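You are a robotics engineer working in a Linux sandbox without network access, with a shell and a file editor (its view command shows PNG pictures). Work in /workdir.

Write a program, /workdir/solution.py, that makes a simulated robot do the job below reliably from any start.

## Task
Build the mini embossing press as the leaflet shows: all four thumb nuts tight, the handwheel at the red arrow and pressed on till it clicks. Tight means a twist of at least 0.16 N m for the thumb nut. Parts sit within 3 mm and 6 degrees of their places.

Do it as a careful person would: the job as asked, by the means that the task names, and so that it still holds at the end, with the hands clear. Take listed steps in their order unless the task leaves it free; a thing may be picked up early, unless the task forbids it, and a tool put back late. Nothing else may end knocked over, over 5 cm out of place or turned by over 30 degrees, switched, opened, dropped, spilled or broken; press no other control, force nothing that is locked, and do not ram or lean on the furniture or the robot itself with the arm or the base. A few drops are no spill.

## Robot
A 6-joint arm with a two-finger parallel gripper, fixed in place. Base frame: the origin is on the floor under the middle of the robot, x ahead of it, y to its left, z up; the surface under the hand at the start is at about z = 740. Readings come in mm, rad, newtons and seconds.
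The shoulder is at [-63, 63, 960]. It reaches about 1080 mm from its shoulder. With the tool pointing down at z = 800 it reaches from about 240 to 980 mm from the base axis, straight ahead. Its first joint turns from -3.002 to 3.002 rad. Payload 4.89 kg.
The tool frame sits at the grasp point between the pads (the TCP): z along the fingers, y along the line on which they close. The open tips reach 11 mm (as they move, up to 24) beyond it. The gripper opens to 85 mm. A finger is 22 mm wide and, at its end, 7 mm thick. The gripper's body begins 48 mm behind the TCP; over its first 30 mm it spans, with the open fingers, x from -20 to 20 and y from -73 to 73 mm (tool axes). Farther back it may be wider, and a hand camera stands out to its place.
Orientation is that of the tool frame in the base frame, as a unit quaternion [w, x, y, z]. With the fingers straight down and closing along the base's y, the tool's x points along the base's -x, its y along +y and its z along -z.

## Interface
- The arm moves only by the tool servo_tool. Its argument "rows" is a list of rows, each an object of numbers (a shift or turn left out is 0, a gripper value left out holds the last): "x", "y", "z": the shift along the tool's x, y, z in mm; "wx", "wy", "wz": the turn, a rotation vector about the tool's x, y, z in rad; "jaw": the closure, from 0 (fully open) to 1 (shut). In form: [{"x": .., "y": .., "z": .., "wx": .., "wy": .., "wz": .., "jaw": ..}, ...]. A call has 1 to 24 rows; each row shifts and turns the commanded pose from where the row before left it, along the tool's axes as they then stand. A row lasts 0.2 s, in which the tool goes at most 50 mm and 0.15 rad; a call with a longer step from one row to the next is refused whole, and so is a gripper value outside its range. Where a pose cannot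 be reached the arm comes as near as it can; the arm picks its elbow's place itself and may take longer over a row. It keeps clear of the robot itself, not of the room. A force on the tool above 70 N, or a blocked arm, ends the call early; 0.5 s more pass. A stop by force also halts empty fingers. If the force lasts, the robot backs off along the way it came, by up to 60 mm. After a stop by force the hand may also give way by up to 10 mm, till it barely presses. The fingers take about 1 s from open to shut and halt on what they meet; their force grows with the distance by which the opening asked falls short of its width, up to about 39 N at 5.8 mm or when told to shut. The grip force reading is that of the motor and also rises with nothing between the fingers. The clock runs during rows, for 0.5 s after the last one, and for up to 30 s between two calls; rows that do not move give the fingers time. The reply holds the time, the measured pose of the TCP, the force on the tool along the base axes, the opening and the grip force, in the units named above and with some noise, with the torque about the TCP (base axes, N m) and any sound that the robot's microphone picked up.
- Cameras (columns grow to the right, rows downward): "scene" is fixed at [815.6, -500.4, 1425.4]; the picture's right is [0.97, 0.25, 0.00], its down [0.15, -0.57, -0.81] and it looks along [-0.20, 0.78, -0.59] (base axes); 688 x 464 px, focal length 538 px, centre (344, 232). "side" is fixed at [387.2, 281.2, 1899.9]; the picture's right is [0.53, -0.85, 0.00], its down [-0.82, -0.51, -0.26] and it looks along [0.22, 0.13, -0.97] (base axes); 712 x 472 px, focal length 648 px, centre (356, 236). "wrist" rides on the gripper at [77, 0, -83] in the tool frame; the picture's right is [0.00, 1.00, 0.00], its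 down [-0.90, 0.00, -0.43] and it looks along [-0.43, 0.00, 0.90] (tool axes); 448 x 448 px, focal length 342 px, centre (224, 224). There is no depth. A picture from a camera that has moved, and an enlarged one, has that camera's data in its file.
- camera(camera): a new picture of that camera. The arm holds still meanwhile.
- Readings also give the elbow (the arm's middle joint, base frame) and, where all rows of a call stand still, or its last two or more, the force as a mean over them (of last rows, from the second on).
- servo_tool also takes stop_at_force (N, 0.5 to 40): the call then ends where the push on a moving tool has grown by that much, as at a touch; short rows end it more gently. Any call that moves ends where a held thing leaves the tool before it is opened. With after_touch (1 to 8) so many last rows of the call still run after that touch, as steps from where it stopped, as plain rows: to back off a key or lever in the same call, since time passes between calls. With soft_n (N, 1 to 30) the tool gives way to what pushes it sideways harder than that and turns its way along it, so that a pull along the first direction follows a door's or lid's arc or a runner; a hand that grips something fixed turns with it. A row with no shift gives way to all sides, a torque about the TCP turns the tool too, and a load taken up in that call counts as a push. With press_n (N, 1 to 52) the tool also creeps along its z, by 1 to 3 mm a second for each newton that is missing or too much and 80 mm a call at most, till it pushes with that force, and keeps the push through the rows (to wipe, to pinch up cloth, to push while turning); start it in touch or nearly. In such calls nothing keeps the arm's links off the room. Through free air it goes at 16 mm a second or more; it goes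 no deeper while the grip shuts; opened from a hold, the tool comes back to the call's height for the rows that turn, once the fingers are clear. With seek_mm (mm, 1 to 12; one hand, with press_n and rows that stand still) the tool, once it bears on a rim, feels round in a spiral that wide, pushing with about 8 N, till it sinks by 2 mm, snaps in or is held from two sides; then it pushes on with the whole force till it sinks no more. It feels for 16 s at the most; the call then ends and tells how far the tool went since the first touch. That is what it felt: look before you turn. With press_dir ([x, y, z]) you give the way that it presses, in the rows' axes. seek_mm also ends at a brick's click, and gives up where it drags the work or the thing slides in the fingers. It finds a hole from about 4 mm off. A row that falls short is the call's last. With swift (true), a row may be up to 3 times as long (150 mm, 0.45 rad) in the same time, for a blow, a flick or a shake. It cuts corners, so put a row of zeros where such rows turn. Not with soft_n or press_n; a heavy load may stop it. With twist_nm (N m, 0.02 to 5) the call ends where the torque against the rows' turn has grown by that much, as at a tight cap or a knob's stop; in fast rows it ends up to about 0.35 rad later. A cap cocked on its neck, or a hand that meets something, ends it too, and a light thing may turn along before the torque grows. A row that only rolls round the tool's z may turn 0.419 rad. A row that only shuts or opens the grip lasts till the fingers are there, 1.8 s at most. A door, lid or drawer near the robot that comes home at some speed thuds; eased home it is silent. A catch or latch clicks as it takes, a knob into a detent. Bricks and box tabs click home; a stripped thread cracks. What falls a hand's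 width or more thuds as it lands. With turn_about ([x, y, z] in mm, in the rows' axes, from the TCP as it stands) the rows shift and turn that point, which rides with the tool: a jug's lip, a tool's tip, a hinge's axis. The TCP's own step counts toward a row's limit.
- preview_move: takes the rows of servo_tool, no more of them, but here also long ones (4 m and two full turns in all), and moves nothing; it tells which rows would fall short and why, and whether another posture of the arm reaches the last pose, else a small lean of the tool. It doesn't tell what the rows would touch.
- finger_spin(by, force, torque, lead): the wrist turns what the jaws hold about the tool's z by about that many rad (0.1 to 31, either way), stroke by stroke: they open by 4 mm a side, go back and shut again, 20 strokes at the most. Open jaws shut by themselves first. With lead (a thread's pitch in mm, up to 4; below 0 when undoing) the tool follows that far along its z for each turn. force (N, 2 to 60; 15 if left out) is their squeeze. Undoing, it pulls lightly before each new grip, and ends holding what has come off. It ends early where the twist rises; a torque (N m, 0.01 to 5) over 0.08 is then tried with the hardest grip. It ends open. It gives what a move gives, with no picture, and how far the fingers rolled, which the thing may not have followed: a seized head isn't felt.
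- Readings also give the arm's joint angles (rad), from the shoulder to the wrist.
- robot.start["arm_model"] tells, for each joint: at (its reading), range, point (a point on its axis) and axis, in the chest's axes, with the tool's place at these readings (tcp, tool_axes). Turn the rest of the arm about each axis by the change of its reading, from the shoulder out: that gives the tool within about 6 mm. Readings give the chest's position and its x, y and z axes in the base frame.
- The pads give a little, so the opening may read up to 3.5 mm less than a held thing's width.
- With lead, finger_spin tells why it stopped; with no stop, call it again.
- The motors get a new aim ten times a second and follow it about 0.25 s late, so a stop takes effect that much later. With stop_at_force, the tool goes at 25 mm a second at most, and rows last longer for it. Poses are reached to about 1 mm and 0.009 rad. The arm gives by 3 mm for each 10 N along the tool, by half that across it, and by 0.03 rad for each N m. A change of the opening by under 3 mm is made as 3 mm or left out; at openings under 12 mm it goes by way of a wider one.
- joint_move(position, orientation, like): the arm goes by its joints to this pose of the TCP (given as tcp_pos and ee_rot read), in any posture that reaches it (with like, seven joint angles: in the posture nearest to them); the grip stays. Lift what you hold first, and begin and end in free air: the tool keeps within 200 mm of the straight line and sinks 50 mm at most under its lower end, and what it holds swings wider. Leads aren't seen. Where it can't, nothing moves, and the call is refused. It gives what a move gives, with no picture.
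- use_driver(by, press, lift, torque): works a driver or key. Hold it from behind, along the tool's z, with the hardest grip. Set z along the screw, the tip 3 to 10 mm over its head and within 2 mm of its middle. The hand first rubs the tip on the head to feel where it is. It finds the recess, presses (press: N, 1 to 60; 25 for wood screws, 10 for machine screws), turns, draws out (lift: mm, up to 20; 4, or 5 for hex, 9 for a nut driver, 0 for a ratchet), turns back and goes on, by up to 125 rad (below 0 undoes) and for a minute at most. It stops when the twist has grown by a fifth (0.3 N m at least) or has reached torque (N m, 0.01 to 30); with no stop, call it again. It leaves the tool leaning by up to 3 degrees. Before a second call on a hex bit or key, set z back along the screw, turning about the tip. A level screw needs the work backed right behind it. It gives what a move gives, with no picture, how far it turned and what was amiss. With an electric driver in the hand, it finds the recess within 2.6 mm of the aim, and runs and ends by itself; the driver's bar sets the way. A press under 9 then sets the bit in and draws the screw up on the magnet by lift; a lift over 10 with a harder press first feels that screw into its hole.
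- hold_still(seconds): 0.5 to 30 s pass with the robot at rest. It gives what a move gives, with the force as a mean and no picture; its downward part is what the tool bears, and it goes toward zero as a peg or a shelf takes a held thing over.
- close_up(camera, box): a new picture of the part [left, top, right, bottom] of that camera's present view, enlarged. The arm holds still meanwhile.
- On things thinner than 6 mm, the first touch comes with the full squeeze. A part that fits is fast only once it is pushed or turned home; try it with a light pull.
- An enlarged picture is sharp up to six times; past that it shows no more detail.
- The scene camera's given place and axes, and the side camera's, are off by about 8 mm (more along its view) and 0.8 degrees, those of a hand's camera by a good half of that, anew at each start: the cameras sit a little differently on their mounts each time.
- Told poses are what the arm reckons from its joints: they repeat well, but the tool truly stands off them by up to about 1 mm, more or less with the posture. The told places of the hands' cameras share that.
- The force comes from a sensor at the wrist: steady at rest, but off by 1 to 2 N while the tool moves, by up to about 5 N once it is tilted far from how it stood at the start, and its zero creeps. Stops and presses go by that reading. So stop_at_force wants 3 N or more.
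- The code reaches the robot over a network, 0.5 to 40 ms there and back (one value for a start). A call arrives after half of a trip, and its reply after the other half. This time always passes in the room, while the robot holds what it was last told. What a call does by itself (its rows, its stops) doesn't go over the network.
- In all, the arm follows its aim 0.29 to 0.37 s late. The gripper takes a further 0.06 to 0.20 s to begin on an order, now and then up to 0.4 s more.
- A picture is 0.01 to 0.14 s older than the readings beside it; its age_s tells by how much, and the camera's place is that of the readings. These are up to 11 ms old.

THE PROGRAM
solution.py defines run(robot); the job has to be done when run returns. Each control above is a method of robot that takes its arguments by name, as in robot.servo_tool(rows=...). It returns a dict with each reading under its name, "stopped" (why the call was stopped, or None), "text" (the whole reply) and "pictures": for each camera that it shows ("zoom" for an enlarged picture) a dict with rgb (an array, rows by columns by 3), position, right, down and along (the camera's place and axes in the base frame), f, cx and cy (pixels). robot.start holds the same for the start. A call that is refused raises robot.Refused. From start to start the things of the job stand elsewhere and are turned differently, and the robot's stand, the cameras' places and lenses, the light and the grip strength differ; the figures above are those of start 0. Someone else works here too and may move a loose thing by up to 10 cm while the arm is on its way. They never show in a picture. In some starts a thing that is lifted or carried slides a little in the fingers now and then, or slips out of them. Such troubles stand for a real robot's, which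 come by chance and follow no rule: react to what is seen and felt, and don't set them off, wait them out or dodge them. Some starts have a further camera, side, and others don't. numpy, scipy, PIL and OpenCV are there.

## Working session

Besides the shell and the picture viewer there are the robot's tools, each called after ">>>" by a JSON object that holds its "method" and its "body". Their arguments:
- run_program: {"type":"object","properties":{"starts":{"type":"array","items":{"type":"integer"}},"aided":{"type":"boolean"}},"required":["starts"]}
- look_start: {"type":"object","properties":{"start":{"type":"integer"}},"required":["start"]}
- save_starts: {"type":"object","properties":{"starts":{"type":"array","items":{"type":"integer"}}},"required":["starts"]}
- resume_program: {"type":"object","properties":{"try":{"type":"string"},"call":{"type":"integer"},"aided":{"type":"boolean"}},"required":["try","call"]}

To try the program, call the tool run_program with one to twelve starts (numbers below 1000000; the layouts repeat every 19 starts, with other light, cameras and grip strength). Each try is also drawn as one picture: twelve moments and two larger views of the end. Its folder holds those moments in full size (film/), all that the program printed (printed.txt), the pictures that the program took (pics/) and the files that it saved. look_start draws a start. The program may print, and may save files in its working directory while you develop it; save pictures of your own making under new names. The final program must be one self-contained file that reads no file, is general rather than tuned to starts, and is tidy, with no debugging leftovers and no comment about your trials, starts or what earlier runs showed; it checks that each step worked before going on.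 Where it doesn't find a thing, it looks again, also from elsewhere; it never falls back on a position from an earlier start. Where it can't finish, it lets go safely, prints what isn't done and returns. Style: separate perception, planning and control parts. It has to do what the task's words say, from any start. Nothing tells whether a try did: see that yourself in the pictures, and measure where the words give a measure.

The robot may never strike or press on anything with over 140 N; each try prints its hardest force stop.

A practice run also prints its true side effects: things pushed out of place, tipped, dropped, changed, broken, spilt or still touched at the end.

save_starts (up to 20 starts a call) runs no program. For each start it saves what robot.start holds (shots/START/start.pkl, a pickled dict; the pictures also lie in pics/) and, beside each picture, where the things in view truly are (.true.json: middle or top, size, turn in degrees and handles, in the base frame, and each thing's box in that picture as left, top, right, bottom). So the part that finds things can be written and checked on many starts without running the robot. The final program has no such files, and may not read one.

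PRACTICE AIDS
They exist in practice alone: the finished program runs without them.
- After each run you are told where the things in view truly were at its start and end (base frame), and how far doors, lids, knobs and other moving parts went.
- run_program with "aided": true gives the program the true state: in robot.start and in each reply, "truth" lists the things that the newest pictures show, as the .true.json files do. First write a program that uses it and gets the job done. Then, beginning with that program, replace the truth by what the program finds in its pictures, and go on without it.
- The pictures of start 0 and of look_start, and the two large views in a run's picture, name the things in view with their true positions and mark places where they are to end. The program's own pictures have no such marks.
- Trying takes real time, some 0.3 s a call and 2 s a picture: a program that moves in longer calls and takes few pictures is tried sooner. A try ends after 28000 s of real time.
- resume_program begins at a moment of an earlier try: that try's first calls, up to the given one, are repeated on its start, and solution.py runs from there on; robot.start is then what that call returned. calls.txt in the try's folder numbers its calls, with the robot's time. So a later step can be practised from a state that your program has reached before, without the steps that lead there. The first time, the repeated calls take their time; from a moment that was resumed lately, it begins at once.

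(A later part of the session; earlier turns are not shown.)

```bash
cd /workdir; cat src/20_views.py src/22_fit.py src/24_find.py
```

```text
# ======================================================================================
# Perception
# ======================================================================================

def camera_pose(picture):
    axes = Rotation.from_matrix(np.column_stack([picture[name] for name in ("right", "down", "along")]))
    return frame(axes.as_matrix(), picture["position"])


def sample(image, pixels, border=cv2.BORDER_REPLICATE):
    return cv2.remap(image, pixels.astype(np.float32), None, cv2.INTER_LINEAR, borderMode=border)


def rising(values, low, high):
    return np.clip((values - low) / (high - low), 0, 1)


def log_colours(rgb):
    """Redness, yellowness and brightness as logarithms, so that exposure only shifts the last."""
    red, green, blue = np.moveaxis(np.log(cv2.GaussianBlur(np.asarray(rgb, np.float32), (0, 0), 0.7) + 4), -1, 0)
    return red - green, green - blue, green


def colour_cast(pictures):
    """How far the camera's rendering of the pale wooden table is off its colour in white light."""
    red, yellow, light = np.concatenate([np.reshape(log_colours(p["rgb"]), (3, -1)) for p in pictures], axis=1)
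    wood = (abs(red - 0.15) < 0.2) & (yellow < 0.55) & (light > 4)
    wood &= abs(yellow - np.percentile(yellow[wood], 88) + 0.03) < 0.075
    wood &= light >= np.percentile(light[wood], 55)
    return np.array([np.median(red[wood]) - 0.15, np.median(yellow[wood]) - 0.25])


@dataclass
class Calibration:
    """What is known about one camera beyond its told data."""
    error: np.ndarray = field(default_factory=frame)
    cast: tuple = (0.0, 0.0)


class View:
    """A picture with its camera and the hand that stands in front of it."""

    def __init__(self, picture, calibration, tool=None, width=FULL_OPENING):
        self.rgb = np.asarray(picture["rgb"], np.float32)
        self.told, self.calibration = camera_pose(picture), calibration
        self.focal, self.centre = picture["f"], np.array([picture["cx"], picture["cy"]]) - 0.5
        self.size = np.array(self.rgb.shape[1::-1])
        self.tool, self.width = tool, width
        self.known = {}

    @property
    def pose(self):
        return self.told @ self.calibration.error

    @property
    def eye(self):
        return self.pose[:3, 3]

    def project(self, points):
        pose = self.pose
        local = (points - pose[:3, 3]) @ pose[:3, :3]
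        return local[..., :2] / np.maximum(local[..., 2:], 1.0) * self.focal + self.centre

    def scale(self, point):
        """Pixels to the millimetre at that point."""
        return self.focal / max((point - self.eye) @ self.pose[:3, 2], 1.0)

    def inside(self, pixels, border=4):
        return ((pixels > border) & (pixels < self.size - 1 - border)).all(-1)

    def silhouette(self, shape, pose, grown=0, bodies=slice(None)):
        mask = np.zeros(self.rgb.shape[:2], np.uint8)
        for corners in shape.corners[bodies]:
            pixels = np.clip(self.project(apply(pose, corners)), -9000, 9000)
            cv2.fillConvexPoly(mask, cv2.convexHull(np.round(pixels).astype(np.int32)), 1)
        return cv2.dilate(mask, np.ones((2 * int(grown) + 1,) * 2, np.uint8))

    def fingers(self):
        return hand_shape(round(self.width, 1))

    def clear(self):
        """1 where the hand does not block the view."""
        if self.tool is None:
            return np.ones(self.rgb.shape[:2], np.float32)
        return 1 - self.silhouette(self.fingers, self.tool, 4, slice(0, -3)).astype(np.float32)

    def hand_bodies(self):
        return [] if self.tool is None else self.fingers.solid.moved(self.tool, 0.8)[:-3]

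    def likeness(self, *colours):
        """For each pixel, from 0 to 1, how like one of the named colours it is."""
        if colours not in self.known:
            red, yellow, light = log_colours(self.rgb)
            red, yellow = red - np.float32(self.calibration.cast[0]), yellow - np.float32(self.calibration.cast[1])
            rosy = rising(red - yellow, 0.15, 0.35)
            brass = rising(yellow - red, 0.2, 0.3) * rising(yellow, 0.2, 0.3)
            plain = rising(red, -0.2, -0.1) * (1 - rosy) * (1 - brass)
            warm = plain * rising(yellow, 0.12, 0.19)
            brown = rising(red - 0.4 * yellow, 0.08, 0.11)
            ground = (light + 0.65 * brown)[warm > 0.9]
            light = light - (np.median(ground) if len(ground) > 200 else np.percentile(light, 70))
            brown = rising(brown + rising(light, -0.2, -0.6), 0.9, 1.5)
            neutral = plain * rising(yellow, 0.2, 0.12)
            table = dict(wood=warm * (1 - brown), mat=warm * brown, neutral=neutral, rosy=rosy,
                         cream=neutral * rising(light, -0.45, -0.25), dark=neutral * rising(light, -0.15, -0.35),
                         pink=rosy * rising(red, 0.9, 0.7), red=rosy * rising(red, 0.6, 0.8),
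                         teal=rising(red, -0.08, -0.2), brass=brass)
            self.known[colours] = np.minimum(sum(table[name] for name in colours), 1).astype(np.float32)
        return self.known[colours]


@dataclass
class Outline:
    """The visible edge samples of a thing in one view."""
    view: View
    points: np.ndarray
    pixels: np.ndarray
    normals: np.ndarray
    gains: np.ndarray
    weights: np.ndarray
    rim: np.ndarray
    index: np.ndarray

    def slopes(self, origin):
        """How far each sample moves along its normal, in pixels, per unit of a nudge about the origin."""
        return np.column_stack([self.gains, np.radians(np.cross(self.points - origin, self.gains))])


def outline(shape, pose, view, blockers=(), stride=1):
    samples = shape.samples[::stride]
    eye = apply(inv(pose), view.eye)
    sight = unit(eye - samples[:, :3])
    facing = np.einsum("nij,nj->ni", samples[:, 6:12].reshape(-1, 2, 3), sight)
    rim = facing.min(1) < 0
    index = np.flatnonzero((facing.max(1) > 0) & (rim | (samples[:, 12] == 0) | (samples[:, 12] > 0.2) & (samples[:, 12] < 1.2)))
    samples, sight, rim, facing = samples[index], sight[index], rim[index], facing[index]
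    tangents, bulge = samples[:, 3:6], unit(samples[:, 6:9] + samples[:, 9:12])
    across = np.cross(tangents, sight)
    weights = samples[:, 13] * stride * norm(across, axis=1)
    across = unit(across) * np.where((across * bulge).sum(1) < 0, -1, 1)[:, None]
    local = samples[:, :3] + samples[:, 12:13] * np.where(rim[:, None], across, bulge)
    points = apply(pose, local)
    pixels = view.project(points)
    seen = view.inside(pixels) & ~shape.solid.hides(local + 0.3 * (across * rim[:, None] + bulge) + sight, eye)
    blockers = view.hand_bodies() + list(blockers)
    if blockers and seen.any():
        seen[seen] = ~Solid(blockers).hides(points[seen] + 2 * sight[seen] @ pose[:3, :3].T, view.eye)
    points, pixels, turn = points[seen], pixels[seen], pose[:3, :3]
    along = unit(view.project(points + 0.1 * tangents[seen] @ turn.T) - pixels)
    normals = along[:, ::-1] * [1, -1]
    gains = np.column_stack([((view.project(points + 0.01 * a) - pixels) * normals).sum(1) for a in AXES]) * 100
    sign = np.where((gains * (across[seen] @ turn.T)).sum(1) < 0, -1, 1)[:, None]
    weights = weights * np.where(rim | (samples[:, 12] == 0), 1, 0.3)
    return Outline(view, points, pixels, normals * sign, gains * sign, weights[seen], rim[seen],
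                   index[seen] * stride)


def find_edges(line, reach, gate=None):
    """For each sample the nearby edge's offset along the normal, in pixels, and how clear it is."""
    steps = np.arange(-np.ceil(reach) - 3, np.ceil(reach) + 3.1, 0.5)
    places = line.pixels[:, None] + steps[:, None] * line.normals[:, None]
    sideways = line.normals[:, None, ::-1] * [1, -1]
    profile = sum(sample(line.view.rgb, places + k * sideways) for k in (-1, 0, 1)) / 3
    slope = norm(ndimage.gaussian_filter1d(profile, 1.0, axis=1, order=1), axis=2) * 2
    level = profile.mean(2)[:, 1:-1]
    left, middle, right = slope[:, :-2], slope[:, 1:-1], slope[:, 2:]
    peak = (middle > left) & (middle >= right)
    offsets = steps[1:-1] + 0.25 * (left - right) / np.minimum(left - 2 * middle + right, -1e-6)
    contrast = middle / (2.0 + 0.025 * level)
    clarity = peak * contrast ** 2 / (1 + contrast ** 2) * np.sqrt(middle / (middle.max(1, keepdims=True) + 1e-6))
    if gate is not None:
        clarity *= 0.25 + 0.75 * sample(gate, places[:, 1:-1] - 2.5 * line.normals[:, None])
    best = np.arange(len(slope)), (clarity * np.exp(-(steps[1:-1] / reach) ** 2)).argmax(1)
    return np.where(peak[best], offsets[best], 0), clarity[best]
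@dataclass
class Fit:
    pose: np.ndarray
    support: float
    score: float
    covariance: np.ndarray


def equations(shape, pose, view, reach, blockers=(), colours=None, slack=(0.15, 0.03)):
    """Normal equations for the nudge that lays the shape's edges on the picture's, and how well they lie now.

    The slack (mm, degrees) is how far the view as a whole may be off.
    """
    line = outline(shape, pose, view, blockers)
    if len(line.points) < 4:
        return np.zeros((6, 6)), np.zeros(6), 0.0, 0.0
    scale = np.median(norm(line.gains, axis=1))
    reach = max(reach * scale, 1.5)
    offsets, clarity = find_edges(line, reach, view.likeness(*colours) if colours else None)
    noise = np.hypot(0.45, 0.2 * scale)
    weights = line.weights / 3 * clarity / (1 + (offsets / max(noise, 0.45 * reach)) ** 2) ** 2 / noise ** 2
    slopes = line.slopes(pose[:3, 3])
    matrix, vector = slopes.T @ (slopes * weights[:, None]), slopes.T @ (weights * offsets)
    damping = inv(np.eye(6) + matrix * np.repeat(slack, 3) ** 2)
    hits = line.weights @ (clarity * np.exp(-0.5 * (offsets / (1.5 * noise)) ** 2))
    return damping @ matrix, damping @ vector, hits, line.weights.sum()


def refine(shape, pose, views, doubt, prior=None, blockers=(), colours=None, reaches=(2.0, 1.5, 1.0, 0.7, 0.7)):
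    """Gauss-Newton fit of the edges; doubt is a 6x6 root of the covariance about the prior."""
    prior, stiffness = pose if prior is None else prior, inv(doubt @ doubt.T)
    for reach in reaches:
        matrix, vector, hits, total = map(sum, zip(*(equations(shape, pose, v, reach, blockers, colours) for v in views)))
        covariance = inv(matrix + stiffness)
        pose = nudged(pose, covariance @ (vector + stiffness @ step_between(pose, prior)))
    return Fit(pose, hits / max(total, 1.0), hits - 0.3 * total, covariance)


class Relief:
    """How strongly edges of each direction, with a thing's colour on their inner side, show around a place."""

    TURNS = 16

    def __init__(self, view, centre, radius, colours, detail=1.2):
        self.view, self.maps = view, {}
        scale = view.scale(centre)
        self.zoom = min(1.0, detail / scale)
        middle = view.project(centre)
        self.corner = np.clip(middle - 1.3 * scale * radius, 0, view.size - 16).astype(int)
        end = np.clip(middle + 1.3 * scale * radius, self.corner + 16, view.size).astype(int)
        self.scale = scale * self.zoom

        def cut(image):
            image = image[self.corner[1]:end[1], self.corner[0]:end[0]]
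            return cv2.resize(image, None, fx=self.zoom, fy=self.zoom, interpolation=cv2.INTER_AREA)

        image = cv2.GaussianBlur(np.log(cut(view.rgb) + 25), (0, 0), 0.6)
        dx, dy = cv2.Sobel(image, -1, 1, 0, scale=1 / 8), cv2.Sobel(image, -1, 0, 1, scale=1 / 8)
        xx, yy, xy = (dx * dx).sum(2), (dy * dy).sum(2), (dx * dy).sum(2)
        power, angle = xx + yy, 0.5 * np.arctan2(2 * xy, xx - yy)
        normal = np.dstack([np.cos(angle), np.sin(angle)])
        grid = np.dstack(np.mgrid[:len(power), :power.shape[1]][::-1])
        ridge = (power >= sample(power, grid + normal)) & (power > sample(power, grid - normal))
        clarity = ridge * power / (power + 0.03 ** 2 + 4 * np.percentile(power, 30)) * cut(view.clear)
        gate = cut(view.likeness(*colours))
        turns = (np.arange(self.TURNS) * 2 * np.pi / self.TURNS).astype(np.float32)
        facing = np.cos(angle[..., None] - turns)
        gates = [(clarity * (0.1 + 0.9 * sample(gate, grid - side * normal)))[..., None] for side in (1.8, -1.8)]
        self.sharp = (np.square(np.square(np.square(facing))) * np.where(facing > 0, *gates)).astype(np.float32)

    def rate(self, line, pose, poses, blur):
        """For each of the poses, the length of the outline (taken at pose) that lies on edges, less a toll."""
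        if blur not in self.maps:
            sigma = max(blur * self.scale, 0.8)
            spread = np.minimum(cv2.GaussianBlur(self.sharp, (0, 0), sigma) * (2.4 * sigma), 1)
            self.maps[blur] = np.pad(spread, ((1, 1), (1, 1), (0, 0)), constant_values=0.15)
        maps = self.maps[blur]
        local = np.column_stack([apply(inv(pose), line.points), np.ones(len(line.points))]).astype(np.float32)
        seen = ((inv(self.view.pose) @ poses)[:, :3].reshape(-1, 4).astype(np.float32) @ local.T).reshape(len(poses), 3, -1)
        factor = np.float32(self.view.focal * self.zoom) / np.maximum(seen[:, 2], 1)
        offset = ((self.view.centre + 0.5 - self.corner) * self.zoom + 1).astype(np.float32)
        column, row = (np.clip(seen[:, k] * factor + offset[k], 0, maps.shape[1 - k] - 1).astype(np.int32) for k in (0, 1))
        turn = np.round(np.arctan2(line.normals[:, 1], line.normals[:, 0]) * self.TURNS / (2 * np.pi)).astype(np.int32)
        hits = maps.ravel().take((row * maps.shape[1] + column) * self.TURNS + turn % self.TURNS)
        return (hits - 0.25) @ line.weights.astype(np.float32)


def nudged_many(pose, steps):
    poses = np.tile(pose, (len(steps), 1, 1))
    poses[:, :3, :3] = Rotation.from_rotvec(np.radians(steps[:, 3:])).as_matrix() @ pose[:3, :3]
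    poses[:, :3, 3] += steps[:, :3]
    return poses


def search(shape, pose, reliefs, doubt, blockers=(), blurs=(3.0, 1.5, 0.8)):
    """Narrows a cloud of poses, drawn from the doubt, down to the one that suits the edges best."""
    random = np.random.default_rng(0)
    prior, mean, root, whiten = pose, np.zeros(6), doubt, inv(doubt)
    stride = 1 + len(shape.samples) // 450
    for blur in blurs:
        lines = [outline(shape, pose, relief.view, blockers, stride) for relief in reliefs]
        toll = 0.006 * sum(line.weights.sum() for line in lines)
        for _ in range(3):
            steps = mean + random.standard_normal((300, 6)) @ root.T
            poses = nudged_many(prior, steps)
            scores = sum(relief.rate(line, pose, poses, blur) for relief, line in zip(reliefs, lines) if len(line.points))
            best = steps[np.argsort(toll * np.square(steps @ whiten.T).sum(1) - scores)[:24]]
            mean = best[:10].mean(0)
            root = np.linalg.cholesky(np.cov(best.T) + 0.25 * root @ root.T)
        pose = nudged(prior, mean)
    return pose


def calibrate(sightings, calibration):
    """Finds the hand camera's mounting error and a level thing's pose, which it returns.

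    A sighting is a view, the thing's pose in that camera's axes, and its covariance.
    """
    pose = sightings[0][0].pose @ sightings[0][1]
    stiffness = np.diag(np.array([99, 99, 99, 0.05, 0.05, 99, 6, 6, 10, 0.6, 0.6, 0.6]) ** -2.0)
    for tolerance in (999, 999, 30, 10, 5, 5, 5):
        level = np.degrees(np.cross(pose[:3, 2], Z))
        matrix, vector = stiffness.copy(), stiffness @ np.r_[0, 0, 0, level, step_between(calibration.error, frame())]
        for view, seen, covariance in sightings:
            miss, weight = step_between(pose, view.pose @ seen), inv(covariance)
            weight = weight / (1 + miss @ weight @ miss / tolerance ** 2)
            turn = view.told[:3, :3]
            swing = np.radians(np.cross(turn.T, pose[:3, 3] - view.eye).T)
            link = np.column_stack([np.eye(6), -np.block([[turn, swing], [0 * turn, turn]])])
            matrix, vector = matrix + link.T @ weight @ link, vector + link.T @ weight @ miss
        step = np.linalg.solve(matrix, vector)
        pose, calibration.error = nudged(pose, step[:6]), nudged(calibration.error, step[6:])
    return pose
class Grid:
    """Square cells over a level rectangle."""

    CELL = 2.0

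    def __init__(self, low, high):
        self.low = np.asarray(low[:2], float)
        self.size = tuple(int(n) for n in (np.asarray(high[:2]) - self.low) / self.CELL + 1)

    def places(self):
        return (np.dstack(np.mgrid[:self.size[1], :self.size[0]][::-1]) * self.CELL + self.low).astype(np.float32)

    def cells(self, points):
        return (np.asarray(points)[..., :2] - self.low) / self.CELL

    def read(self, image, points):
        cells = np.clip(self.cells(points) + 0.5, 0, np.subtract(self.size, 1)).astype(int)
        return image[cells[..., 1], cells[..., 0]]

    def filled(self, points):
        """The mask of the convex hull of these points."""
        hull = cv2.convexHull(np.round(self.cells(points)).astype(np.int32))
        return cv2.fillConvexPoly(np.zeros(self.size[::-1], np.uint8), hull, 1) > 0

    def flatten(self, view, image, height):
        """The picture as it would look from straight above if all in it lay at that height."""
        lens = np.array([[view.focal, 0, view.centre[0]], [0, view.focal, view.centre[1]], [0, 0, 1]])
        plane = np.array([[self.CELL, 0, self.low[0]], [0, self.CELL, self.low[1]], [0, 0, height], [0, 0, 1]])
        return cv2.warpPerspective(image, lens @ inv(view.pose)[:3] @ plane, self.size,
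                                   flags=cv2.INTER_LINEAR | cv2.WARP_INVERSE_MAP)

    def cover(self, views, masks, colours, height):
        """The share of the views in which each cell has these colours, and the number that see it."""
        total = sum(self.flatten(v, np.dstack([v.likeness(*colours) * m, m]), height) for v, m in zip(views, masks))
        return total[..., 0] / np.maximum(total[..., 1], 0.5), total[..., 1]


def opened(mask, size):
    """The mask without whatever is narrower than this many cells."""
    disc = cv2.getStructuringElement(cv2.MORPH_ELLIPSE, (size, size))
    return cv2.morphologyEx(mask.astype(np.uint8), cv2.MORPH_OPEN, disc) > 0


def depth_in(mask):
    """How far each cell lies inside the mask."""
    return cv2.distanceTransform(mask.astype(np.uint8), cv2.DIST_L2, 5) * Grid.CELL


def blobs(mask, least):
    """The connected parts of the mask that have at least this area, largest first."""
    _, labels, stats, _ = cv2.connectedComponentsWithStats(mask.astype(np.uint8), connectivity=4)
    areas = stats[1:, cv2.CC_STAT_AREA] * Grid.CELL ** 2
    return [labels == k + 1 for k in np.argsort(-areas) if areas[k] >= least]


def unhidden(view, things):
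    """1 where neither the hand nor one of the things shows."""
    mask = view.clear
    for thing in things:
        mask = mask * (1 - view.silhouette(thing.shape, thing.pose, 1 + 2.5 * min(view.scale(thing.centre), 4)))
    return mask


def bodies_before(thing, views, things):
    """The bodies of those other things that may hide this one in a view."""
    def in_line(other):
        for view in views:
            here, there = thing.centre - view.eye, other.centre - view.eye
            if norm(unit(here) - unit(there)) < thing.shape.radius / norm(here) + other.shape.radius / norm(there):
                return True
        return False

    return [body for other in things if other is not thing and in_line(other) for body in other.shape.solid.moved(other.pose)]


def share_seen(thing, view, blockers):
    """How much of the thing's surface that faces the camera is in the picture and unhidden."""
    points = apply(thing.pose, thing.shape.skin[::1 + len(thing.shape.skin) // 150])
    seen = view.inside(view.project(points))
    blockers = view.hand_bodies() + list(blockers)
    if blockers and seen.any():
        seen &= ~Solid(blockers).hides(points + 3 * unit(view.eye - points), view.eye)
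    return seen.mean()


def best_views(thing, views, things, least=0.6, count=3):
    """Up to that many views from different places that show the thing well."""
    rated = []
    for view in views:
        if view.inside(view.project(thing.centre)):
            share = share_seen(thing, view, bodies_before(thing, [view], things))
            rated.append((share ** 3 * np.sqrt(view.scale(thing.centre)) * (share >= least), view))
    chosen = []
    for worth, view in sorted(rated, key=lambda pair: -pair[0]):
        if worth > 0 and len(chosen) < count and all(norm(view.eye - other.eye) > 30 for other in chosen):
            chosen.append(view)
    return chosen


def colouring(thing, views):
    """The area of the thing's silhouettes that has its colours, and the area that has not."""
    areas = np.zeros(2)
    for view in views:
        shown = view.likeness(*thing.kind.colours)[view.silhouette(thing.shape, thing.pose) * view.clear > 0]
        areas += np.array([shown.sum(), len(shown) - shown.sum()]) / view.scale(thing.centre) ** 2
    return areas


def turned_to_mark(thing, views):
    """The pose turned about its own axis so that the kind's coloured mark lies where the pictures show it."""
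    point, colour, step = thing.kind.mark
    poses = [thing.pose @ frame(about(Z, angle)) for angle in range(0, 360, step)]
    points, shown = np.array([apply(pose, point) for pose in poses]), 0
    for view in views:
        blurred = cv2.GaussianBlur(view.likeness(colour) * view.clear, (0, 0), 2 * min(view.scale(thing.centre), 5))
        shown = shown + sample(blurred, view.project(points)[None], cv2.BORDER_CONSTANT)[0]
    return poses[np.argmax(shown)]


def doubt_of(thing, shift, turn):
    """The doubt about a thing at rest. The base stands level at a known height, and so does a roller."""
    turn = min(turn, 25 * turn / thing.shape.radius)
    if thing.kind is BASE or thing.kind.axis is X and abs(thing.pose[2, 0]) < 0.02:
        return shift, shift, 0.3, 0.05, 0.05, turn
    return shift, shift, shift, turn, turn, turn


def locate(thing, views, things, doubt, axes=AXES, reliefs=None):
    """Fits a thing whose pose is known up to the doubt: mm along, and degrees about, these axes."""
    shape, kind, blockers = thing.shape, thing.kind, bodies_before(thing, views, things)
    reliefs = {} if reliefs is None else reliefs
    for view in views:
        if (view, kind.colours) not in reliefs:
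            reliefs[view, kind.colours] = Relief(view, thing.centre, shape.radius + 10 + 3 * max(doubt[:3]), kind.colours)
    root = np.kron(np.eye(2), axes) * doubt
    pose = search(shape, thing.pose, [reliefs[view, kind.colours] for view in views], root, blockers)
    if kind.mark and doubt[5] > 3:
        pose = turned_to_mark(Thing(kind, pose, shape), views)
    prior = thing.pose if kind.axis is None else spun_towards(thing.pose, kind.axis, pose)
    fit = refine(shape, pose, views, root, prior if norm(turn_of(prior @ inv(pose))) < 90 else pose, blockers, kind.colours)
    fit.support /= kind.crispness
    return fit


def which_roller(thing, views):
    """The roller with these journals, told by where a shaft shows beyond them; None if there are no journals."""
    def shaft(pose, first, last):
        side = unit(np.cross(Z, pose[:3, 0]))
        lines = np.array([[apply(pose, x * X) + y * side for x in np.linspace(first, last, 9)] for y in (0, -12, 12)])
        shown = [sample(view.likeness(*GREY) * view.clear, view.project(lines), cv2.BORDER_CONSTANT).mean(1) for view in views]
        return max(middle - np.mean(flanks) for middle, *flanks in shown)

    ends = [thing.pose @ frame(turn) for turn in HALF_TURN]
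    trace("  shaft", [round(float(shaft(pose, *span)), 2) for pose in ends for span in ((62, 72), (84, 100))], level=2)
    if min(shaft(pose, 62, 72) for pose in ends) < 0.25:
        return None
    pose = max(ends, key=lambda pose: shaft(pose, 84, 100))
    return Thing(LONG, pose) if shaft(pose, 84, 100) > 0.4 else thing


def upright(up):
    """The turn that makes this direction in a thing point up."""
    return about(X, 180) if up[2] < -0.999 else Rotation.align_vectors([Z], [up])[0].as_matrix()


@functools.lru_cache(maxsize=None)
def stencils(kind):
    """For each way to rest and each half circle of headings: turns, and filters that answer to the footprint."""
    half, result = int(kind.shape.radius / Grid.CELL) + 7, []
    grid = Grid(np.full(2, -half * Grid.CELL), np.full(2, half * Grid.CELL))
    for rest in map(upright, kind.ups):
        same = kind.mark or any(np.allclose(rest @ alike, about(Z, 180) @ rest, atol=0.01) for alike in kind.alike)
        for first in (0,) if same else (0, 180):
            result.append([])
            for heading in np.arange(first, first + 180, min(15, 300 / kind.shape.radius)):
                turn = about(Z, heading) @ rest
                inside = np.any([grid.filled((corners - kind.shape.middle) @ turn.T) for corners in kind.shape.corners], axis=0)
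                ring = abs(depth_in(~inside) - 7) < 4
                result[-1].append((turn, (inside / inside.sum() - ring / ring.sum()).astype(np.float32)))
    return result


def guesses(kinds, grid, cover, blob, ground):
    """Poses in which parts of these kinds, resting at that height, would give the blob; best first."""
    rows, columns = np.nonzero(blob)
    top, left = max(rows.min() - 40, 0), max(columns.min() - 40, 0)
    window = np.s_[top:rows.max() + 41, left:columns.max() + 41]
    cover, near, result = cover[window], depth_in(~blob[window]) < 12, []
    for kind in kinds:
        for family in stencils(kind):
            answers = [(cv2.filter2D(cover, -1, stencil, borderType=cv2.BORDER_CONSTANT) * near, turn) for turn, stencil in family]
            answer, turn = max(answers, key=lambda pair: pair[0].max())
            row, column = np.unravel_index(answer.argmax(), answer.shape)
            middle = np.r_[grid.places[top + row, left + column], ground - ((kind.shape.hull - kind.shape.middle) @ turn[2]).min()]
            result.append((answer.max(), Thing(kind, frame(turn, middle - turn @ kind.shape.middle))))
    result.sort(key=lambda pair: -pair[0])
    return [thing for answer, thing in result if answer > max(0.3, 0.65 * result[0][0])]


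def recognise(candidates, views, things, ground):
    """The one of the rival guesses that edges and colours bear out best, or None. The ground is a range of heights."""
    views, reliefs, best, most = best_views(candidates[0], views, things, 0.75), {}, None, 0
    for guess in candidates if views else []:
        turn = min(15, 450 / guess.shape.radius)
        tilt = 0.1 if guess.kind is BASE else 1.0 if guess.kind is IDLE else 0.8 * turn
        fit = locate(guess, views, things, (*[max(5, guess.shape.radius / 11)] * 2, 5, tilt, tilt, turn), reliefs=reliefs)
        thing = Thing(guess.kind, fit.pose, guess.shape)
        right, wrong = colouring(thing, views)
        lowest = apply(fit.pose, thing.shape.hull)[:, 2].min()
        afloat = abs(lowest - np.clip(lowest, ground[0], ground[1] + guess.kind.stand))
        worth = (fit.score + (right - 2 * wrong) / 25) / (1 + (afloat / 8) ** 2)
        trace("  guess", guess.kind.name, np.round(thing.centre), np.round(fit.pose[2, :3], 2), round(fit.support, 2), round(fit.score), round(right), round(wrong), round(worth), level=2)
        if fit.support > 0.52 and right > 1.2 * wrong and afloat < (20 if guess.kind is BASE else 10) and worth > most:
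            best, most = thing, worth
    return which_roller(best, views) if best and best.kind is IDLE else best


def find(kinds, views, things, grid, area, ground, like=None):
    """Yields the parts of these similar kinds that rest in that range of heights and are not among the things."""
    height = np.mean(ground) + (16 if BASE in kinds else 1.2 * np.mean([k.shape.middle[2] - k.shape.hull[:, 2].min() for k in kinds]))
    least = 0.3 * min((family[0][1] > 0).sum() for kind in kinds for family in stencils(kind)) * Grid.CELL ** 2
    height, area, things = height + kinds[0].stand, area.copy(), list(things)
    for _ in range(12):
        cover = grid.cover(views, [unhidden(view, things) for view in views], kinds[0].hue, height)[0] * area
        for blob in blobs(opened(cover > 0.5, 4), least):
            candidates = guesses(kinds, grid, cover, blob, np.mean(ground) + kinds[0].stand)
            candidates = [Thing(guess.kind, guess.pose, like and like.shape) for guess in candidates]
            thing = recognise(candidates, views, things, ground) if candidates else None
            if thing:
                things.append(thing)
                yield thing
                break
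            area &= ~blob
        else:
            return
```

```bash
cd /workdir; cat src/26_world.py src/40_kin.py src/42_plan.py
```

```text
class Site:
    """A map of what is not a part: the table, its mats, the leaflet, other clutter and the walls."""

    LEAFLET_HEIGHT, LEAFLET_DEPTH, LEAFLET_SLOPE = 275, 200, np.tan(np.radians(60))

    def __init__(self, views, things, level):
        self.grid = grid = Grid((-500, -900), (1500, 1300))
        self.level = level
        masks = [unhidden(view, things) for view in views]
        wood, seen = grid.cover(views, masks, ("wood",), level)
        tops = self.groups(opened(wood > (0.6 if len(views) > 2 else 0.4), 29), 10)
        if not tops:
            raise Setback("the table is not in sight")
        top = np.concatenate(tops)
        table, low, high = grid.filled(top), top.min(0), top.max(0)
        self.area = (depth_in(table) > 20) & (norm(grid.places, axis=2) < 1230)
        self.extent = (low + high) / 2, max(high - low) / 2
        self.heights = np.full(table.shape, level, np.float32)
        mats = self.add_mats(opened(grid.cover(views, masks, ("mat",), level + MAT_THICKNESS)[0] > 0.5, 4) & (depth_in(table) > 12))

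        foreign = cv2.blur(grid.cover(views, masks, NOT_GROUND, level)[0], (9, 9)) > 0.5
        for blob in blobs(opened(table & ndimage.binary_fill_holes(foreign), 31), 0):
            if max(cv2.minAreaRect(grid.places[blob])[1]) > 320:
                self.add_leaflet(grid.places[blob])
            else:
                self.heights = np.maximum(self.heights, level + np.minimum(2 * depth_in(blob), 150))

        plain = np.where(mats, wood < 0.5, (wood > 0.5) | (seen < 0.5)) & (depth_in(table) > 20)
        self.even = ~opened(~plain, 4) & (self.heights == level + MAT_THICKNESS * mats)
        robot = [350 * towards(heading)[:2] for heading in range(0, 360, 15)]
        self.indoors = depth_in(grid.filled(np.r_[top, robot]))
        self.heights = cv2.dilate(self.heights, np.ones((3, 3), np.uint8))

    def groups(self, mask, gap):
        """The places of the mask's cells, grouped over gaps of twice this width; largest first."""
        return [self.grid.places[blob & mask] for blob in blobs(depth_in(~mask) < gap, 15000)]

    def add_mats(self, brown):
        mats = np.zeros_like(brown)
        for places in self.groups(brown, 20):
            rectangle = cv2.minAreaRect(places)
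            if min(rectangle[1]) > 120:
                mats |= self.grid.filled(cv2.boxPoints(rectangle))
        self.heights[mats] += MAT_THICKNESS
        return mats

    def add_leaflet(self, places):
        """The leaflet leans back from its straight foot, which faces the robot."""
        def straightness(heading):
            depths = places @ towards(heading)[:2]
            return np.sum(depths < depths.min() + 8)

        turn = about(Z, max(heading_of(places.mean(0)) + np.arange(-45, 45, 0.5), key=straightness))[:2, :2]
        depths, sideways = (places @ turn).T
        behind, along = np.moveaxis(self.grid.places @ turn - [np.percentile(depths, 0.5), 0], -1, 0)
        front = sideways[depths < depths.min() + 40]
        under = (along > front.min() - 10) & (along < front.max() + 10) & (behind > -5)
        rise = np.minimum((behind + 5) * self.LEAFLET_SLOPE, self.LEAFLET_HEIGHT) * (under & (behind < self.LEAFLET_DEPTH))
        self.heights = np.maximum(self.heights, self.level + rise)
        self.area &= ~ndimage.binary_dilation(under, iterations=4)

    def ground(self, points):
        return self.grid.read(self.heights, points)

    def clearance(self, points):
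        """About how far the points stay from the walls and from all that stands on the table."""
        ground = self.ground(points)
        flat = ground <= self.level + MAT_THICKNESS
        return np.minimum((points[..., 2] - ground) * np.where(flat, 2, 0.5), self.grid.read(self.indoors, points) - 5)


class World:
    """All that is known of the table: the site, the loose parts, and the press as far as it is built."""

    def __init__(self):
        self.site, self.press, self.loose, self.fitted = None, None, [], []

    @property
    def things(self):
        return self.loose + ([self.press] if self.press else [])

    @property
    def ground(self):
        return self.site.level, self.site.level + MAT_THICKNESS

    def missing(self):
        kinds = [thing.kind for thing in self.loose + self.fitted]
        return [kind for kind in ORDER if kinds.count(kind) < len(kind.seat.places)]

    def fit_on(self, kind, pose):
        """Notes that a part now sits on the base, at this pose in the base's axes."""
        self.fitted.append(Thing(kind, pose))
        self.press.shape = self.press.shape.carrying(kind.shape, pose)

    def window(self, centre, reach):
        grid = Grid(centre[:2] - reach, centre[:2] + reach)
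        return grid, self.site.grid.read(self.site.area, grid.places)

    def find_press(self, views, centre, reach):
        found = next(find((BASE,), views, self.loose, *self.window(centre, reach), (self.site.level,) * 2, self.press), None)
        self.press = found or self.press
        return bool(found)

    def confirm(self, thing, views):
        """Fits a known thing anew; tells whether it is still there, or None where the views do not show it."""
        views = best_views(thing, views, self.things, 0.4 if thing is self.press else 0.65)
        if not views:
            return None
        fit = locate(thing, views, self.things, doubt_of(thing, 2, 6))
        trace("  confirm", thing.kind.name, np.round(step_between(thing.pose, fit.pose), 1), round(fit.support, 2), level=2)
        if fit.support > 0.45:
            thing.pose = fit.pose
        return fit.support > 0.45

    def update(self, views, centre, reach, ground=None):
        """Brings what is known of the loose parts around the centre up to date."""
        if self.confirm(self.press, views) is False:
            self.find_press(views, self.press.centre, 260)
        self.loose = [thing for thing in self.loose if self.confirm(thing, views) is not False]
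        grid, area = self.window(centre, reach)
        for kinds in LOOKALIKES:
            for thing in find(kinds, views, self.things, grid, area, ground or self.ground):
                self.loose.append(thing)
                if thing.kind.axis is X:
                    self.lay_level(thing, views)

    def lay_level(self, roller, views):
        """A roller mirrors its surroundings, which blurs its height; the ground beneath it tells more."""
        height = self.site.ground(roller.centre) + roller.shape.hull[:, 2].max()
        if abs(roller.pose[2, 0]) < 0.12 and abs(roller.centre[2] - height) < 9:
            roller.pose = frame(about(Z, heading_of(roller.pose[:, 0])), np.r_[roller.pose[:2, 3], height])
            self.confirm(roller, views)
# ======================================================================================
# Planning
# ======================================================================================

class Kinematics:
    """Closed-form kinematics of the arm in its elbow-up posture."""

    def __init__(self, start):
        model = start["arm_model"]
        points, side = np.array(model["point"]), np.array(model["axis"][1])
        in_plane = points - np.outer(points @ side, side)
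        self.origin = points[0] + start["chest position"]
        self.upper, self.fore = norm(in_plane[3] - in_plane[1]), norm(in_plane[4] - in_plane[3])
        self.offset = (points[5] - points[0]) @ side
        self.wrist = (points[5] - points[6]) @ model["axis"][5]
        self.hand = (model["tcp"] - points[5]) @ model["axis"][6]
        self.limits = np.delete(model["range"], 2, axis=0)

    def joints(self, pose):
        """The six joint angles (rad) for a tool pose, or None where it is out of reach."""
        centre = pose[:3, 3] - self.hand * pose[:3, 2] - self.origin
        radius = np.hypot(centre[0], centre[1])
        if radius < self.offset + 120:
            return None
        swing = np.arctan2(centre[1], centre[0]) - np.arcsin(self.offset / radius)
        m = about(Z, -np.degrees(swing)) @ pose[:3, :3] * [-1, 1, -1]
        dip = np.arctan2(m[0, 2], m[2, 2])
        out = np.sqrt(radius ** 2 - self.offset ** 2) - self.wrist * np.cos(dip)
        up = centre[2] + self.wrist * np.sin(dip)
        bend = (out ** 2 + up ** 2 - self.upper ** 2 - self.fore ** 2) / (2 * self.upper * self.fore)
        if abs(bend) > 1:
            return None
        elbow = np.arccos(bend)
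        lift = np.arctan2(out, up) - np.arctan2(self.fore * np.sin(elbow), self.upper + self.fore * bend)
        return np.array([swing, lift, elbow, lift + elbow - dip,
                         np.pi / 2 + np.arcsin(np.clip(m[1, 2], -1, 1)), -np.arctan2(m[1, 0], m[1, 1])])

    def orientation(self, q):
        angles = [q[1] + q[2] - q[3], np.pi / 2 - q[4], -q[5]]
        return about(Z, np.degrees(q[0])) @ Rotation.from_euler("YXZ", angles).as_matrix() * [-1, 1, -1]

    def reaches(self, pose, slack=1.0):
        """Whether the pose keeps clear of joint stops, a stretched elbow and a folded wrist."""
        q = self.joints(pose)
        if q is None:
            return False
        inside = np.minimum(q - self.limits[:, 0], self.limits[:, 1] - q).min() > 0.03 + 0.07 * slack
        return bool(inside and q[2] > 0.15 + 0.12 * slack and np.sin(q[4]) > 0.4 + 0.1 * slack)

    def undersides(self, pose):
        """Points on the lower half of the wrist housings and the forearm."""
        q = self.joints(pose)
        out, side = towards(np.degrees(q[0])), towards(np.degrees(q[0]) + 90)
        dip = q[1] + q[2] - q[3]
        centre = pose[:3, 3] - self.hand * pose[:3, 2]
        first = centre - self.wrist * (np.cos(dip) * out - np.sin(dip) * Z)
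        elbow = self.origin + self.upper * (np.sin(q[1]) * out + np.cos(q[1]) * Z)
        knots = [centre + 70 * pose[:3, 2], centre, first, first - self.offset * side, elbow]
        spine = np.concatenate([np.linspace(a, b, int(norm(b - a) / 40) + 2) for a, b in zip(knots, knots[1:])])
        ring = np.array([-Z] + [towards(h) * np.cos(e) - Z * np.sin(e) for h in range(0, 360, 45) for e in (0, 0.8)])
        return (spine[:, None] + 56 * ring).reshape(-1, 3)
@dataclass
class Grasp:
    """A part's pose in the tool frame, with its width there."""
    hold: np.ndarray
    width: float
    cost: float = 0.0


@dataclass
class Pick:
    thing: Thing
    grasp: Grasp
    opening: float
    cost: float

    @property
    def tool(self):
        return self.thing.pose @ inv(self.grasp.hold)


@dataclass
class Plan:
    """A pick and where the part then goes: a pose in the base's axes if it is fitted, else one on the table."""
    pick: Pick
    goal: np.ndarray
    fitted: bool
    cost: float = 0.0


def grasps_of(grips):
    result = []
    for grip in grips:
        for lean, side in itertools.product(grip.leans, (1, -1)):
            z = about(grip.across, lean) @ -Z
            tool = frame(np.column_stack([np.cross(side * grip.across, z), side * grip.across, z]),
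                         grip.anchor + z * (grip.depth - tip_reach(grip.width)))
            result.append(Grasp(inv(tool), grip.width, grip.cost))
    return result


def tilt_of(tool):
    return np.degrees(np.arccos(np.clip(-tool[2, 2], -1, 1)))


def way_out(tool):
    """The direction in which open fingers leave a part: as nearly up as their faces allow."""
    return unit(Z - tool[2, 1] * tool[:3, 1])


def resting(shape, turn, place, ground):
    """The pose of a shape that stands on the ground with its middle over the place."""
    return frame(turn, np.r_[place[:2] - (turn @ shape.middle)[:2], ground - (shape.hull @ turn[2]).min()])


class Planner:
    """Chooses grasps, places, viewpoints and routes that the arm can reach and that keep clear of everything."""

    AMPLE = 20.0

    def __init__(self, kinematics, world, mount):
        self.kinematics, self.world, self.mount = kinematics, world, mount

    def room_for(self, points, things):
        """The least distance, up to an ample one, between the points and the site or the things."""
        least = min(self.AMPLE, self.world.site.clearance(points).min())
        for thing in things if least > 0 else []:
            near = points[points[:, 2] < apply(thing.pose, thing.shape.hull)[:, 2].max() + least]
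            near = near[np.square(near - thing.centre).sum(1) < (thing.shape.radius + least) ** 2]
            if len(near):
                least = min(least, thing.shape.solid.distance(apply(inv(thing.pose), near)).min())
        return least

    def clearance(self, tools, opening, things, load=None, slack=1.0, margin=2.5):
        """How clear the hand, the arm and a load stay at these poses; negative if one is out of reach."""
        if not all(self.kinematics.reaches(tool, slack) for tool in tools):
            return -1.0
        skin, least = hand_shape(round(opening)).skin, self.AMPLE
        groups = [(skin[skin[:, 2] > -30], 0), (skin[skin[:, 2] <= -30], margin)]
        for points, spare in groups + ([(apply(load.pose, load.shape.skin), 0)] if load else []):
            if least > 0:
                least = min(least, self.room_for(np.concatenate([apply(tool, points) for tool in tools]), things) - spare)
        if least > 0:
            least = min(least, self.room_for(np.concatenate([self.kinematics.undersides(tool) for tool in tools]), things))
        return least

    def others(self, *excluded):
        return [thing for thing in self.world.things if thing not in excluded]

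    # Routes

    def leg(self, start, end, stride):
        """Poses along the straight line, turning as the joints would."""
        first, last = self.kinematics.joints(start), self.kinematics.joints(end)
        run = end[:3, 3] - start[:3, 3]
        for count in itertools.count(int(norm(run) / stride) + 1):
            poses = [frame(self.kinematics.orientation(first + (last - first) * t), start[:3, 3] + run * t)
                     for t in np.linspace(0, 1, count + 1)]
            if max(norm(step_between(a, b)[3:]) for a, b in zip(poses, poses[1:])) < 8:
                return poses[1:]

    def raised(self, tool, height):
        """The pose lifted to that height, and drawn towards the robot as far as its reach demands."""
        tool = shifted(tool, max(0.0, height - tool[2, 3]) * Z)
        inward = -towards(heading_of(tool[:3, 3] - self.kinematics.origin))
        candidates = (shifted(tool, distance * inward) for distance in range(0, 240, 12))
        return next((pose for pose in candidates if self.kinematics.reaches(pose, 0.5)), None)

    def route(self, start, end, opening, load=None):
        """Legs up, across and down, no higher than need be; None if there are none."""
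        things = self.world.things
        at_ends = min(self.clearance([pose], opening, things, load, 0) for pose in (start, end))
        heights = max(start[2, 3], end[2, 3]) + np.array([0, 25, 50, 80, 120, 170, 230, 300])
        for needed, height in itertools.product((14, 5), [0, *heights]):
            corners = [start, self.raised(start, height), self.raised(end, height), end] if height else [start, end]
            if any(corner is None for corner in corners):
                continue
            legs = [(a, b) for a, b in zip(corners, corners[1:]) if norm(step_between(a, b)) > 0.05]
            if all(self.clearance(self.leg(a, b, 16), opening, things, load, 0) >=
                   (needed if (a is corners[1] and b is corners[-2]) else max(min(needed, at_ends - 1), -0.5 if at_ends <= 0 else 0.1))
                   for a, b in legs) and (height or at_ends >= needed):
                return legs
        return None

    # Viewpoints

    def viewing(self, target, distance, turn):
        """The tool pose that has the target in the part of the picture that the fingers leave free."""
        sight = turn @ self.mount[:3, :3] @ about(X, 8) @ Z
        return frame(turn, target - distance * sight - turn @ self.mount[:3, 3])

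    def viewpoints(self, target, distance, start, count, opening=FULL_OPENING, apart=26):
        """Tool poses near the start that look at the target from different sides."""
        outward, here = heading_of(target - self.kinematics.origin), self.kinematics.joints(start)
        rated = []
        for heading, pitch, roll in itertools.product(range(0, 360, 45), (15, 0, -15, -30), (0, -15, 15, -30, 30)):
            tool = self.viewing(target, distance, pointing_down(outward + heading, pitch) @ about(X, roll))
            if self.kinematics.reaches(tool):
                sight = unit(target - apply(tool, self.mount[:3, 3]))
                slant = np.degrees(np.arccos(-sight[2]))
                rated.append((abs(slant - 24) / 10 + tilt_of(tool) / 25 + abs(self.kinematics.joints(tool) - here)[5], tool, sight))
        chosen = []
        for _, tool, sight in sorted(rated, key=lambda entry: entry[0]):
            if len(chosen) < count and all(sight @ other < np.cos(np.radians(apart)) for _, other in chosen):
                if self.clearance([tool], opening, self.world.things) > 15:
                    chosen.append((tool, sight))
        return [tool for tool, _ in chosen]

    def survey(self, shift=0.0):
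        """Tool poses high over the table that between them see all of it that is within reach."""
        site, poses = self.world.site, []
        for radius, target, azimuths in ((500, 620, range(-20, 100, 16)), (660, 850, range(76, -30, -16))):
            for azimuth in np.add(azimuths, shift):
                eye = self.kinematics.origin * [1, 1, 0] + (site.level + 430) * Z + radius * towards(azimuth)
                aim = eye + (target - radius) * towards(azimuth) - 430 * Z
                pitch = np.degrees(np.arcsin(-self.mount[0, 2]) - np.arctan2(target - radius, 430)) - 8
                tool = self.viewing(aim, norm(aim - eye), pointing_down(azimuth, pitch))
                in_room = site.grid.read(site.indoors, np.array([tool[:3, 3], eye, aim])) > [150, 90, 0]
                if in_room.all() and self.clearance([tool], FULL_OPENING, []) > 10:
                    poses.append(tool)
        return poses

    def calibration(self):
        """Tool poses that see the base from two heights, turned and tilted all ways."""
        target, poses = apply(self.world.press.pose, 40 * Z), []
        outward = heading_of(target - self.kinematics.origin)
        for heading, pitch, distance in ((-150, 0, 360), (-100, 25, 270), (-60, -20, 360), (-20, 0, 250), (0, -25, 330), (20, 20, 380),
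                                         (60, -15, 260), (100, 25, 370), (150, 0, 260), (150, 25, 330), (90, 0, 300), (0, 5, 300)):
            options = [self.viewing(target, distance, pointing_down(outward + heading, pitch + change)) for change in (0, 12, -12, 24)]
            poses += [tool for tool in options if self.clearance([tool], FULL_OPENING, self.world.things) > 15][:1]
        return poses

    # Picking and placing

    def pick(self, thing, grasp, things):
        """The pick with the opening that keeps the fingers clearest, or None."""
        tool = thing.pose @ inv(grasp.hold)
        if tilt_of(tool) > 62 or abs(tool[2, 1]) > 0.7:
            return None
        own, shut = thing.shape.solid, hand_shape(round(grasp.width + 3)).skin
        if own.distance(apply(inv(grasp.hold), shut)).min() < 0.3 or self.clearance([tool], grasp.width, things) < 1.5:
            return None
        tools = [shifted(tool, back * way_out(tool)) for back in (0, 14, 30, 55)]
        openings = {min(grasp.width + 2 * gap, FULL_OPENING) for gap in ((9, 6, 4) if thing.kind is not BASE else (6,))}
        room, opening = max((self.clearance(tools, opening, things + [thing]), opening) for opening in openings)
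        return Pick(thing, grasp, opening, grasp.cost + (tilt_of(tool) / 25) ** 2 + 6 / room) if room > 1.5 else None

    def picks(self, thing, things=None):
        things = self.others(thing) if things is None else things
        if thing.kind in (LONG, IDLE):
            thing.pose = spun_towards(thing.pose, X, about(Z, heading_of(thing.pose[:, 0])))
        picks = (self.pick(thing, grasp, things) for grasp in grasps_of(thing.kind.grips))
        return sorted(filter(None, picks), key=lambda pick: pick.cost)

    def free_places(self, kind):
        taken = [thing.pose[:3, 3] for thing in self.world.fitted if thing.kind is kind]
        return [place for place in kind.seat.places if all(norm(place - other) > 20 for other in taken)]

    def room_to_fit(self, kind, grasp, goal, things, press, slack=2.0):
        """How clear the hand stays while it fits a part held so; negative where it cannot."""
        seat, way = kind.seat, press.pose[:3, :3] @ kind.seat.way
        tool = shifted(press.pose @ goal @ inv(grasp.hold), seat.let_go * way)
        if tilt_of(tool) > seat.steepest + 5 * (2 - slack) or not self.kinematics.reaches(tool, slack):
            return -1.0
        tools = [shifted(tool, back * way) for back in (0, 12, seat.looked_at, seat.looked_at + 35)]
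        room = self.clearance(tools, min(grasp.width + 7, FULL_OPENING), things + [press], slack=slack / 2, margin=0)
        if kind is WHEEL and room > 0:
            wheels = np.concatenate([apply(pose @ grasp.hold, kind.shape.skin) for pose in tools])
            room = min(room, self.room_for(wheels, things) - 1)
        return room

    def fitting(self, kind, grasp, things, press=None):
        """The cost and the goal, in the base's axes, of the best way to fit a part held so; or None."""
        options, press = [], press or self.world.press
        for place, turn in itertools.product(self.free_places(kind), kind.seat.turns or kind.alike):
            goal = frame(turn, place)
            room = self.room_to_fit(kind, grasp, goal, things, press)
            if room > 0.8:
                tool = press.pose @ goal @ inv(grasp.hold)
                camera_low = tool[2, 0] < -0.5
                options.append(((tilt_of(tool) / 15) ** 2 + 3 / room + 0.1 * self.kinematics.joints(tool)[5] ** 2 + 2 * camera_low, goal))
        return min(options, key=lambda option: option[0], default=None)

    def direct(self, picks, things):
        """The best plan that takes a part straight to its place, or None."""
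        best = None
        for pick in picks:
            if best and pick.cost > best.cost:
                break
            option = self.fitting(pick.thing.kind, pick.grasp, things)
            if option and (best is None or pick.cost + option[0] < best.cost):
                best = Plan(pick, option[1], True, pick.cost + option[0])
        return best

    def open_ground(self, things, bare=False):
        """For each cell, how far it is to the nearest thing, edge of a mat or uneven ground."""
        site = self.world.site
        free = site.even & (cv2.morphologyEx(site.heights, cv2.MORPH_GRADIENT, np.ones((3, 3), np.uint8)) == 0)
        for thing in things:
            free &= ~site.grid.filled(apply(thing.pose, thing.shape.hull))
        return depth_in(free & (site.heights == site.level) if bare else free)

    def spots(self, shape, near, things):
        """Free spots for a part that are easy to reach, nearest first."""
        site = self.world.site
        places, room = site.grid.places[::14, ::14].reshape(-1, 2), self.open_ground(things)[::14, ::14].ravel()
        radius = norm(places - self.kinematics.origin[:2], axis=1)
        cost = norm(places - near[:2], axis=1) + 4 * np.maximum(shape.radius + 45 - room, 0) + 2 * np.maximum(radius - 780, 0)
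        fine = (room > shape.radius + 6) & (radius > 420) & (radius < 860)
        return places[fine][np.argsort(cost[fine])]

    def putting_down(self, thing, grasp, up, spots, things, then_fit):
        """A pose on one of the spots in which a part held so can be left with that side up; or None."""
        rest, outward = upright(up), heading_of(thing.centre - self.kinematics.origin)
        if tilt_of(frame(rest) @ inv(grasp.hold)) > 60 or abs((rest @ grasp.hold[1, :3])[2]) > 0.45:
            return None
        facing = heading_of(rest @ grasp.hold[1, :3]) - 90
        for spot, heading in itertools.product(spots, (0, 45, -45, 90, -90, 135, -135, 180)):
            pose = resting(thing.shape, about(Z, outward + heading - facing) @ rest, spot, self.world.site.ground(spot))
            tool = pose @ inv(grasp.hold)
            if self.clearance([tool], grasp.width, [], slack=2) < 1.5:
                continue
            tools = [shifted(tool, back * way_out(tool)) for back in (0, 25, 60)]
            if self.clearance(tools, min(grasp.width + 10, FULL_OPENING), things) > 1.5:
                if not then_fit or self.direct(self.picks(Thing(thing.kind, pose), things), [t for t in things if t is not self.world.press]):
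                    return pose
                then_fit -= 1
                if not then_fit:
                    break
        return None

    def ups_of(self, thing):
        """How far the part is from upright, and the ways it may rest, each with that same measure, best first."""
        def askew(up):
            return np.degrees(np.arccos(np.clip(max((turn @ up)[2] for turn in thing.kind.alike), -1, 1)))

        ups = np.unique(np.round([turn @ up for up in thing.kind.ups for turn in thing.kind.alike], 6) + 0.0, axis=0)
        return askew(thing.pose[2, :3]), sorted(((askew(up), unit(up)) for up in ups), key=lambda pair: pair[0])

    def indirect(self, picks, aside=None):
        """A plan that leaves a part easier to take than it is now, or else aside from a point; or None."""
        if not picks:
            return None
        thing = picks[0].thing
        things, (now, ups) = self.others(thing), self.ups_of(thing)
        spots = self.spots(thing.shape, thing.centre, things)
        if aside is not None:
            spots = spots[norm(spots - aside[:2], axis=1) > 150]
        for askew, up in ups:
            if askew < 1 or askew < now - 40 or aside is not None:
                leans = [pick.cost + (tilt_of(frame(upright(up)) @ inv(pick.grasp.hold)) / 25) ** 2 for pick in picks]
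                for index in np.argsort(leans)[:8]:
                    pose = self.putting_down(thing, picks[index].grasp, up, spots[:10], things, 3 * (askew < 1 and aside is None))
                    if pose is not None:
                        return Plan(picks[index], pose, False, leans[index] + 10)
        return None

    def plan(self, thing):
        """The next move for this part: to its place, to a better rest, or that of a neighbour out of its way."""
        picks = self.picks(thing)
        plan = self.direct(picks, self.others(thing, self.world.press)) or self.indirect(picks)
        neighbours = self.others(thing, self.world.press)
        for point in (thing.centre, self.world.press.centre):
            for other in sorted(neighbours, key=lambda other: norm(other.centre - point))[:3] if not plan else []:
                rest = self.others(thing, other, self.world.press)
                freed = self.picks(thing, rest + [self.world.press])
                if not plan and (len(freed) > len(picks) or self.direct(freed, rest)):
                    plan = self.indirect(self.picks(other), point)
        return plan

    # The base's own place

    def suits(self, pose):
        """Whether the hand can work on all four posts and press the wheel on with the base at this pose."""
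        press = Thing(BASE, pose, self.world.press.shape)
        over_posts = [frame(pointing_down(heading_of(post - self.kinematics.origin) + turn), post)
                      for post in apply(pose, POSTS + 140 * Z) for turn in (-135, -45, 45, 135)]
        wheel = apply(pose, [(x, y, 0) for x in (90, 115, 140, 165) for y in (-22, 22)])
        site = self.world.site
        return ((site.ground(wheel) == site.level).all() and self.clearance(over_posts, 40, [], slack=3) > 10 and
                any(self.fitting(WHEEL, grasp, [], press) for grasp in grasps_of(WHEEL.grips[3:4])))

    def press_move(self, grips):
        """A plan that sets the base down where it suits, moving it as little as can be; or None."""
        press, site, loose = self.world.press, self.world.site, self.world.loose
        picks = list(filter(None, (self.pick(press, grasp, loose) for grasp in grasps_of(grips))))
        room, rated = self.open_ground(loose, bare=True), []
        rim = np.array([(85 * x, 75 * y, 0) for x in np.linspace(-1, 1, 9) for y in np.linspace(-1, 1, 9)])
        shifts = np.array([(x, y, 0) for x in range(-180, 181, 12) for y in range(-180, 181, 12)], float)
        for angle in range(-180, 180, 10):
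            turned = nudged(press.pose, np.array([0, 0, 0, 0, 0, angle]))
            least = site.grid.read(room, apply(turned, rim) + shifts[:, None]).min(1)
            costs = norm(shifts, axis=1) + abs(angle) / 2 + 4 * np.maximum(30 - least, 0)
            rated += [(costs[k], shifted(turned, shifts[k])) for k in np.flatnonzero(least > 8)]
        for cost, pose in sorted(rated, key=lambda pair: pair[0])[:4000]:
            if self.suits(pose) and all(self.suits(nudged(pose, np.array([0, 0, 0, 0, 0, a]))) for a in (-5, 5)):
                for pick in sorted(picks, key=lambda pick: pick.cost):
                    if self.pick(Thing(BASE, pose, press.shape), pick.grasp, loose):
                        return Plan(pick, pose, False, cost)
        return None
```

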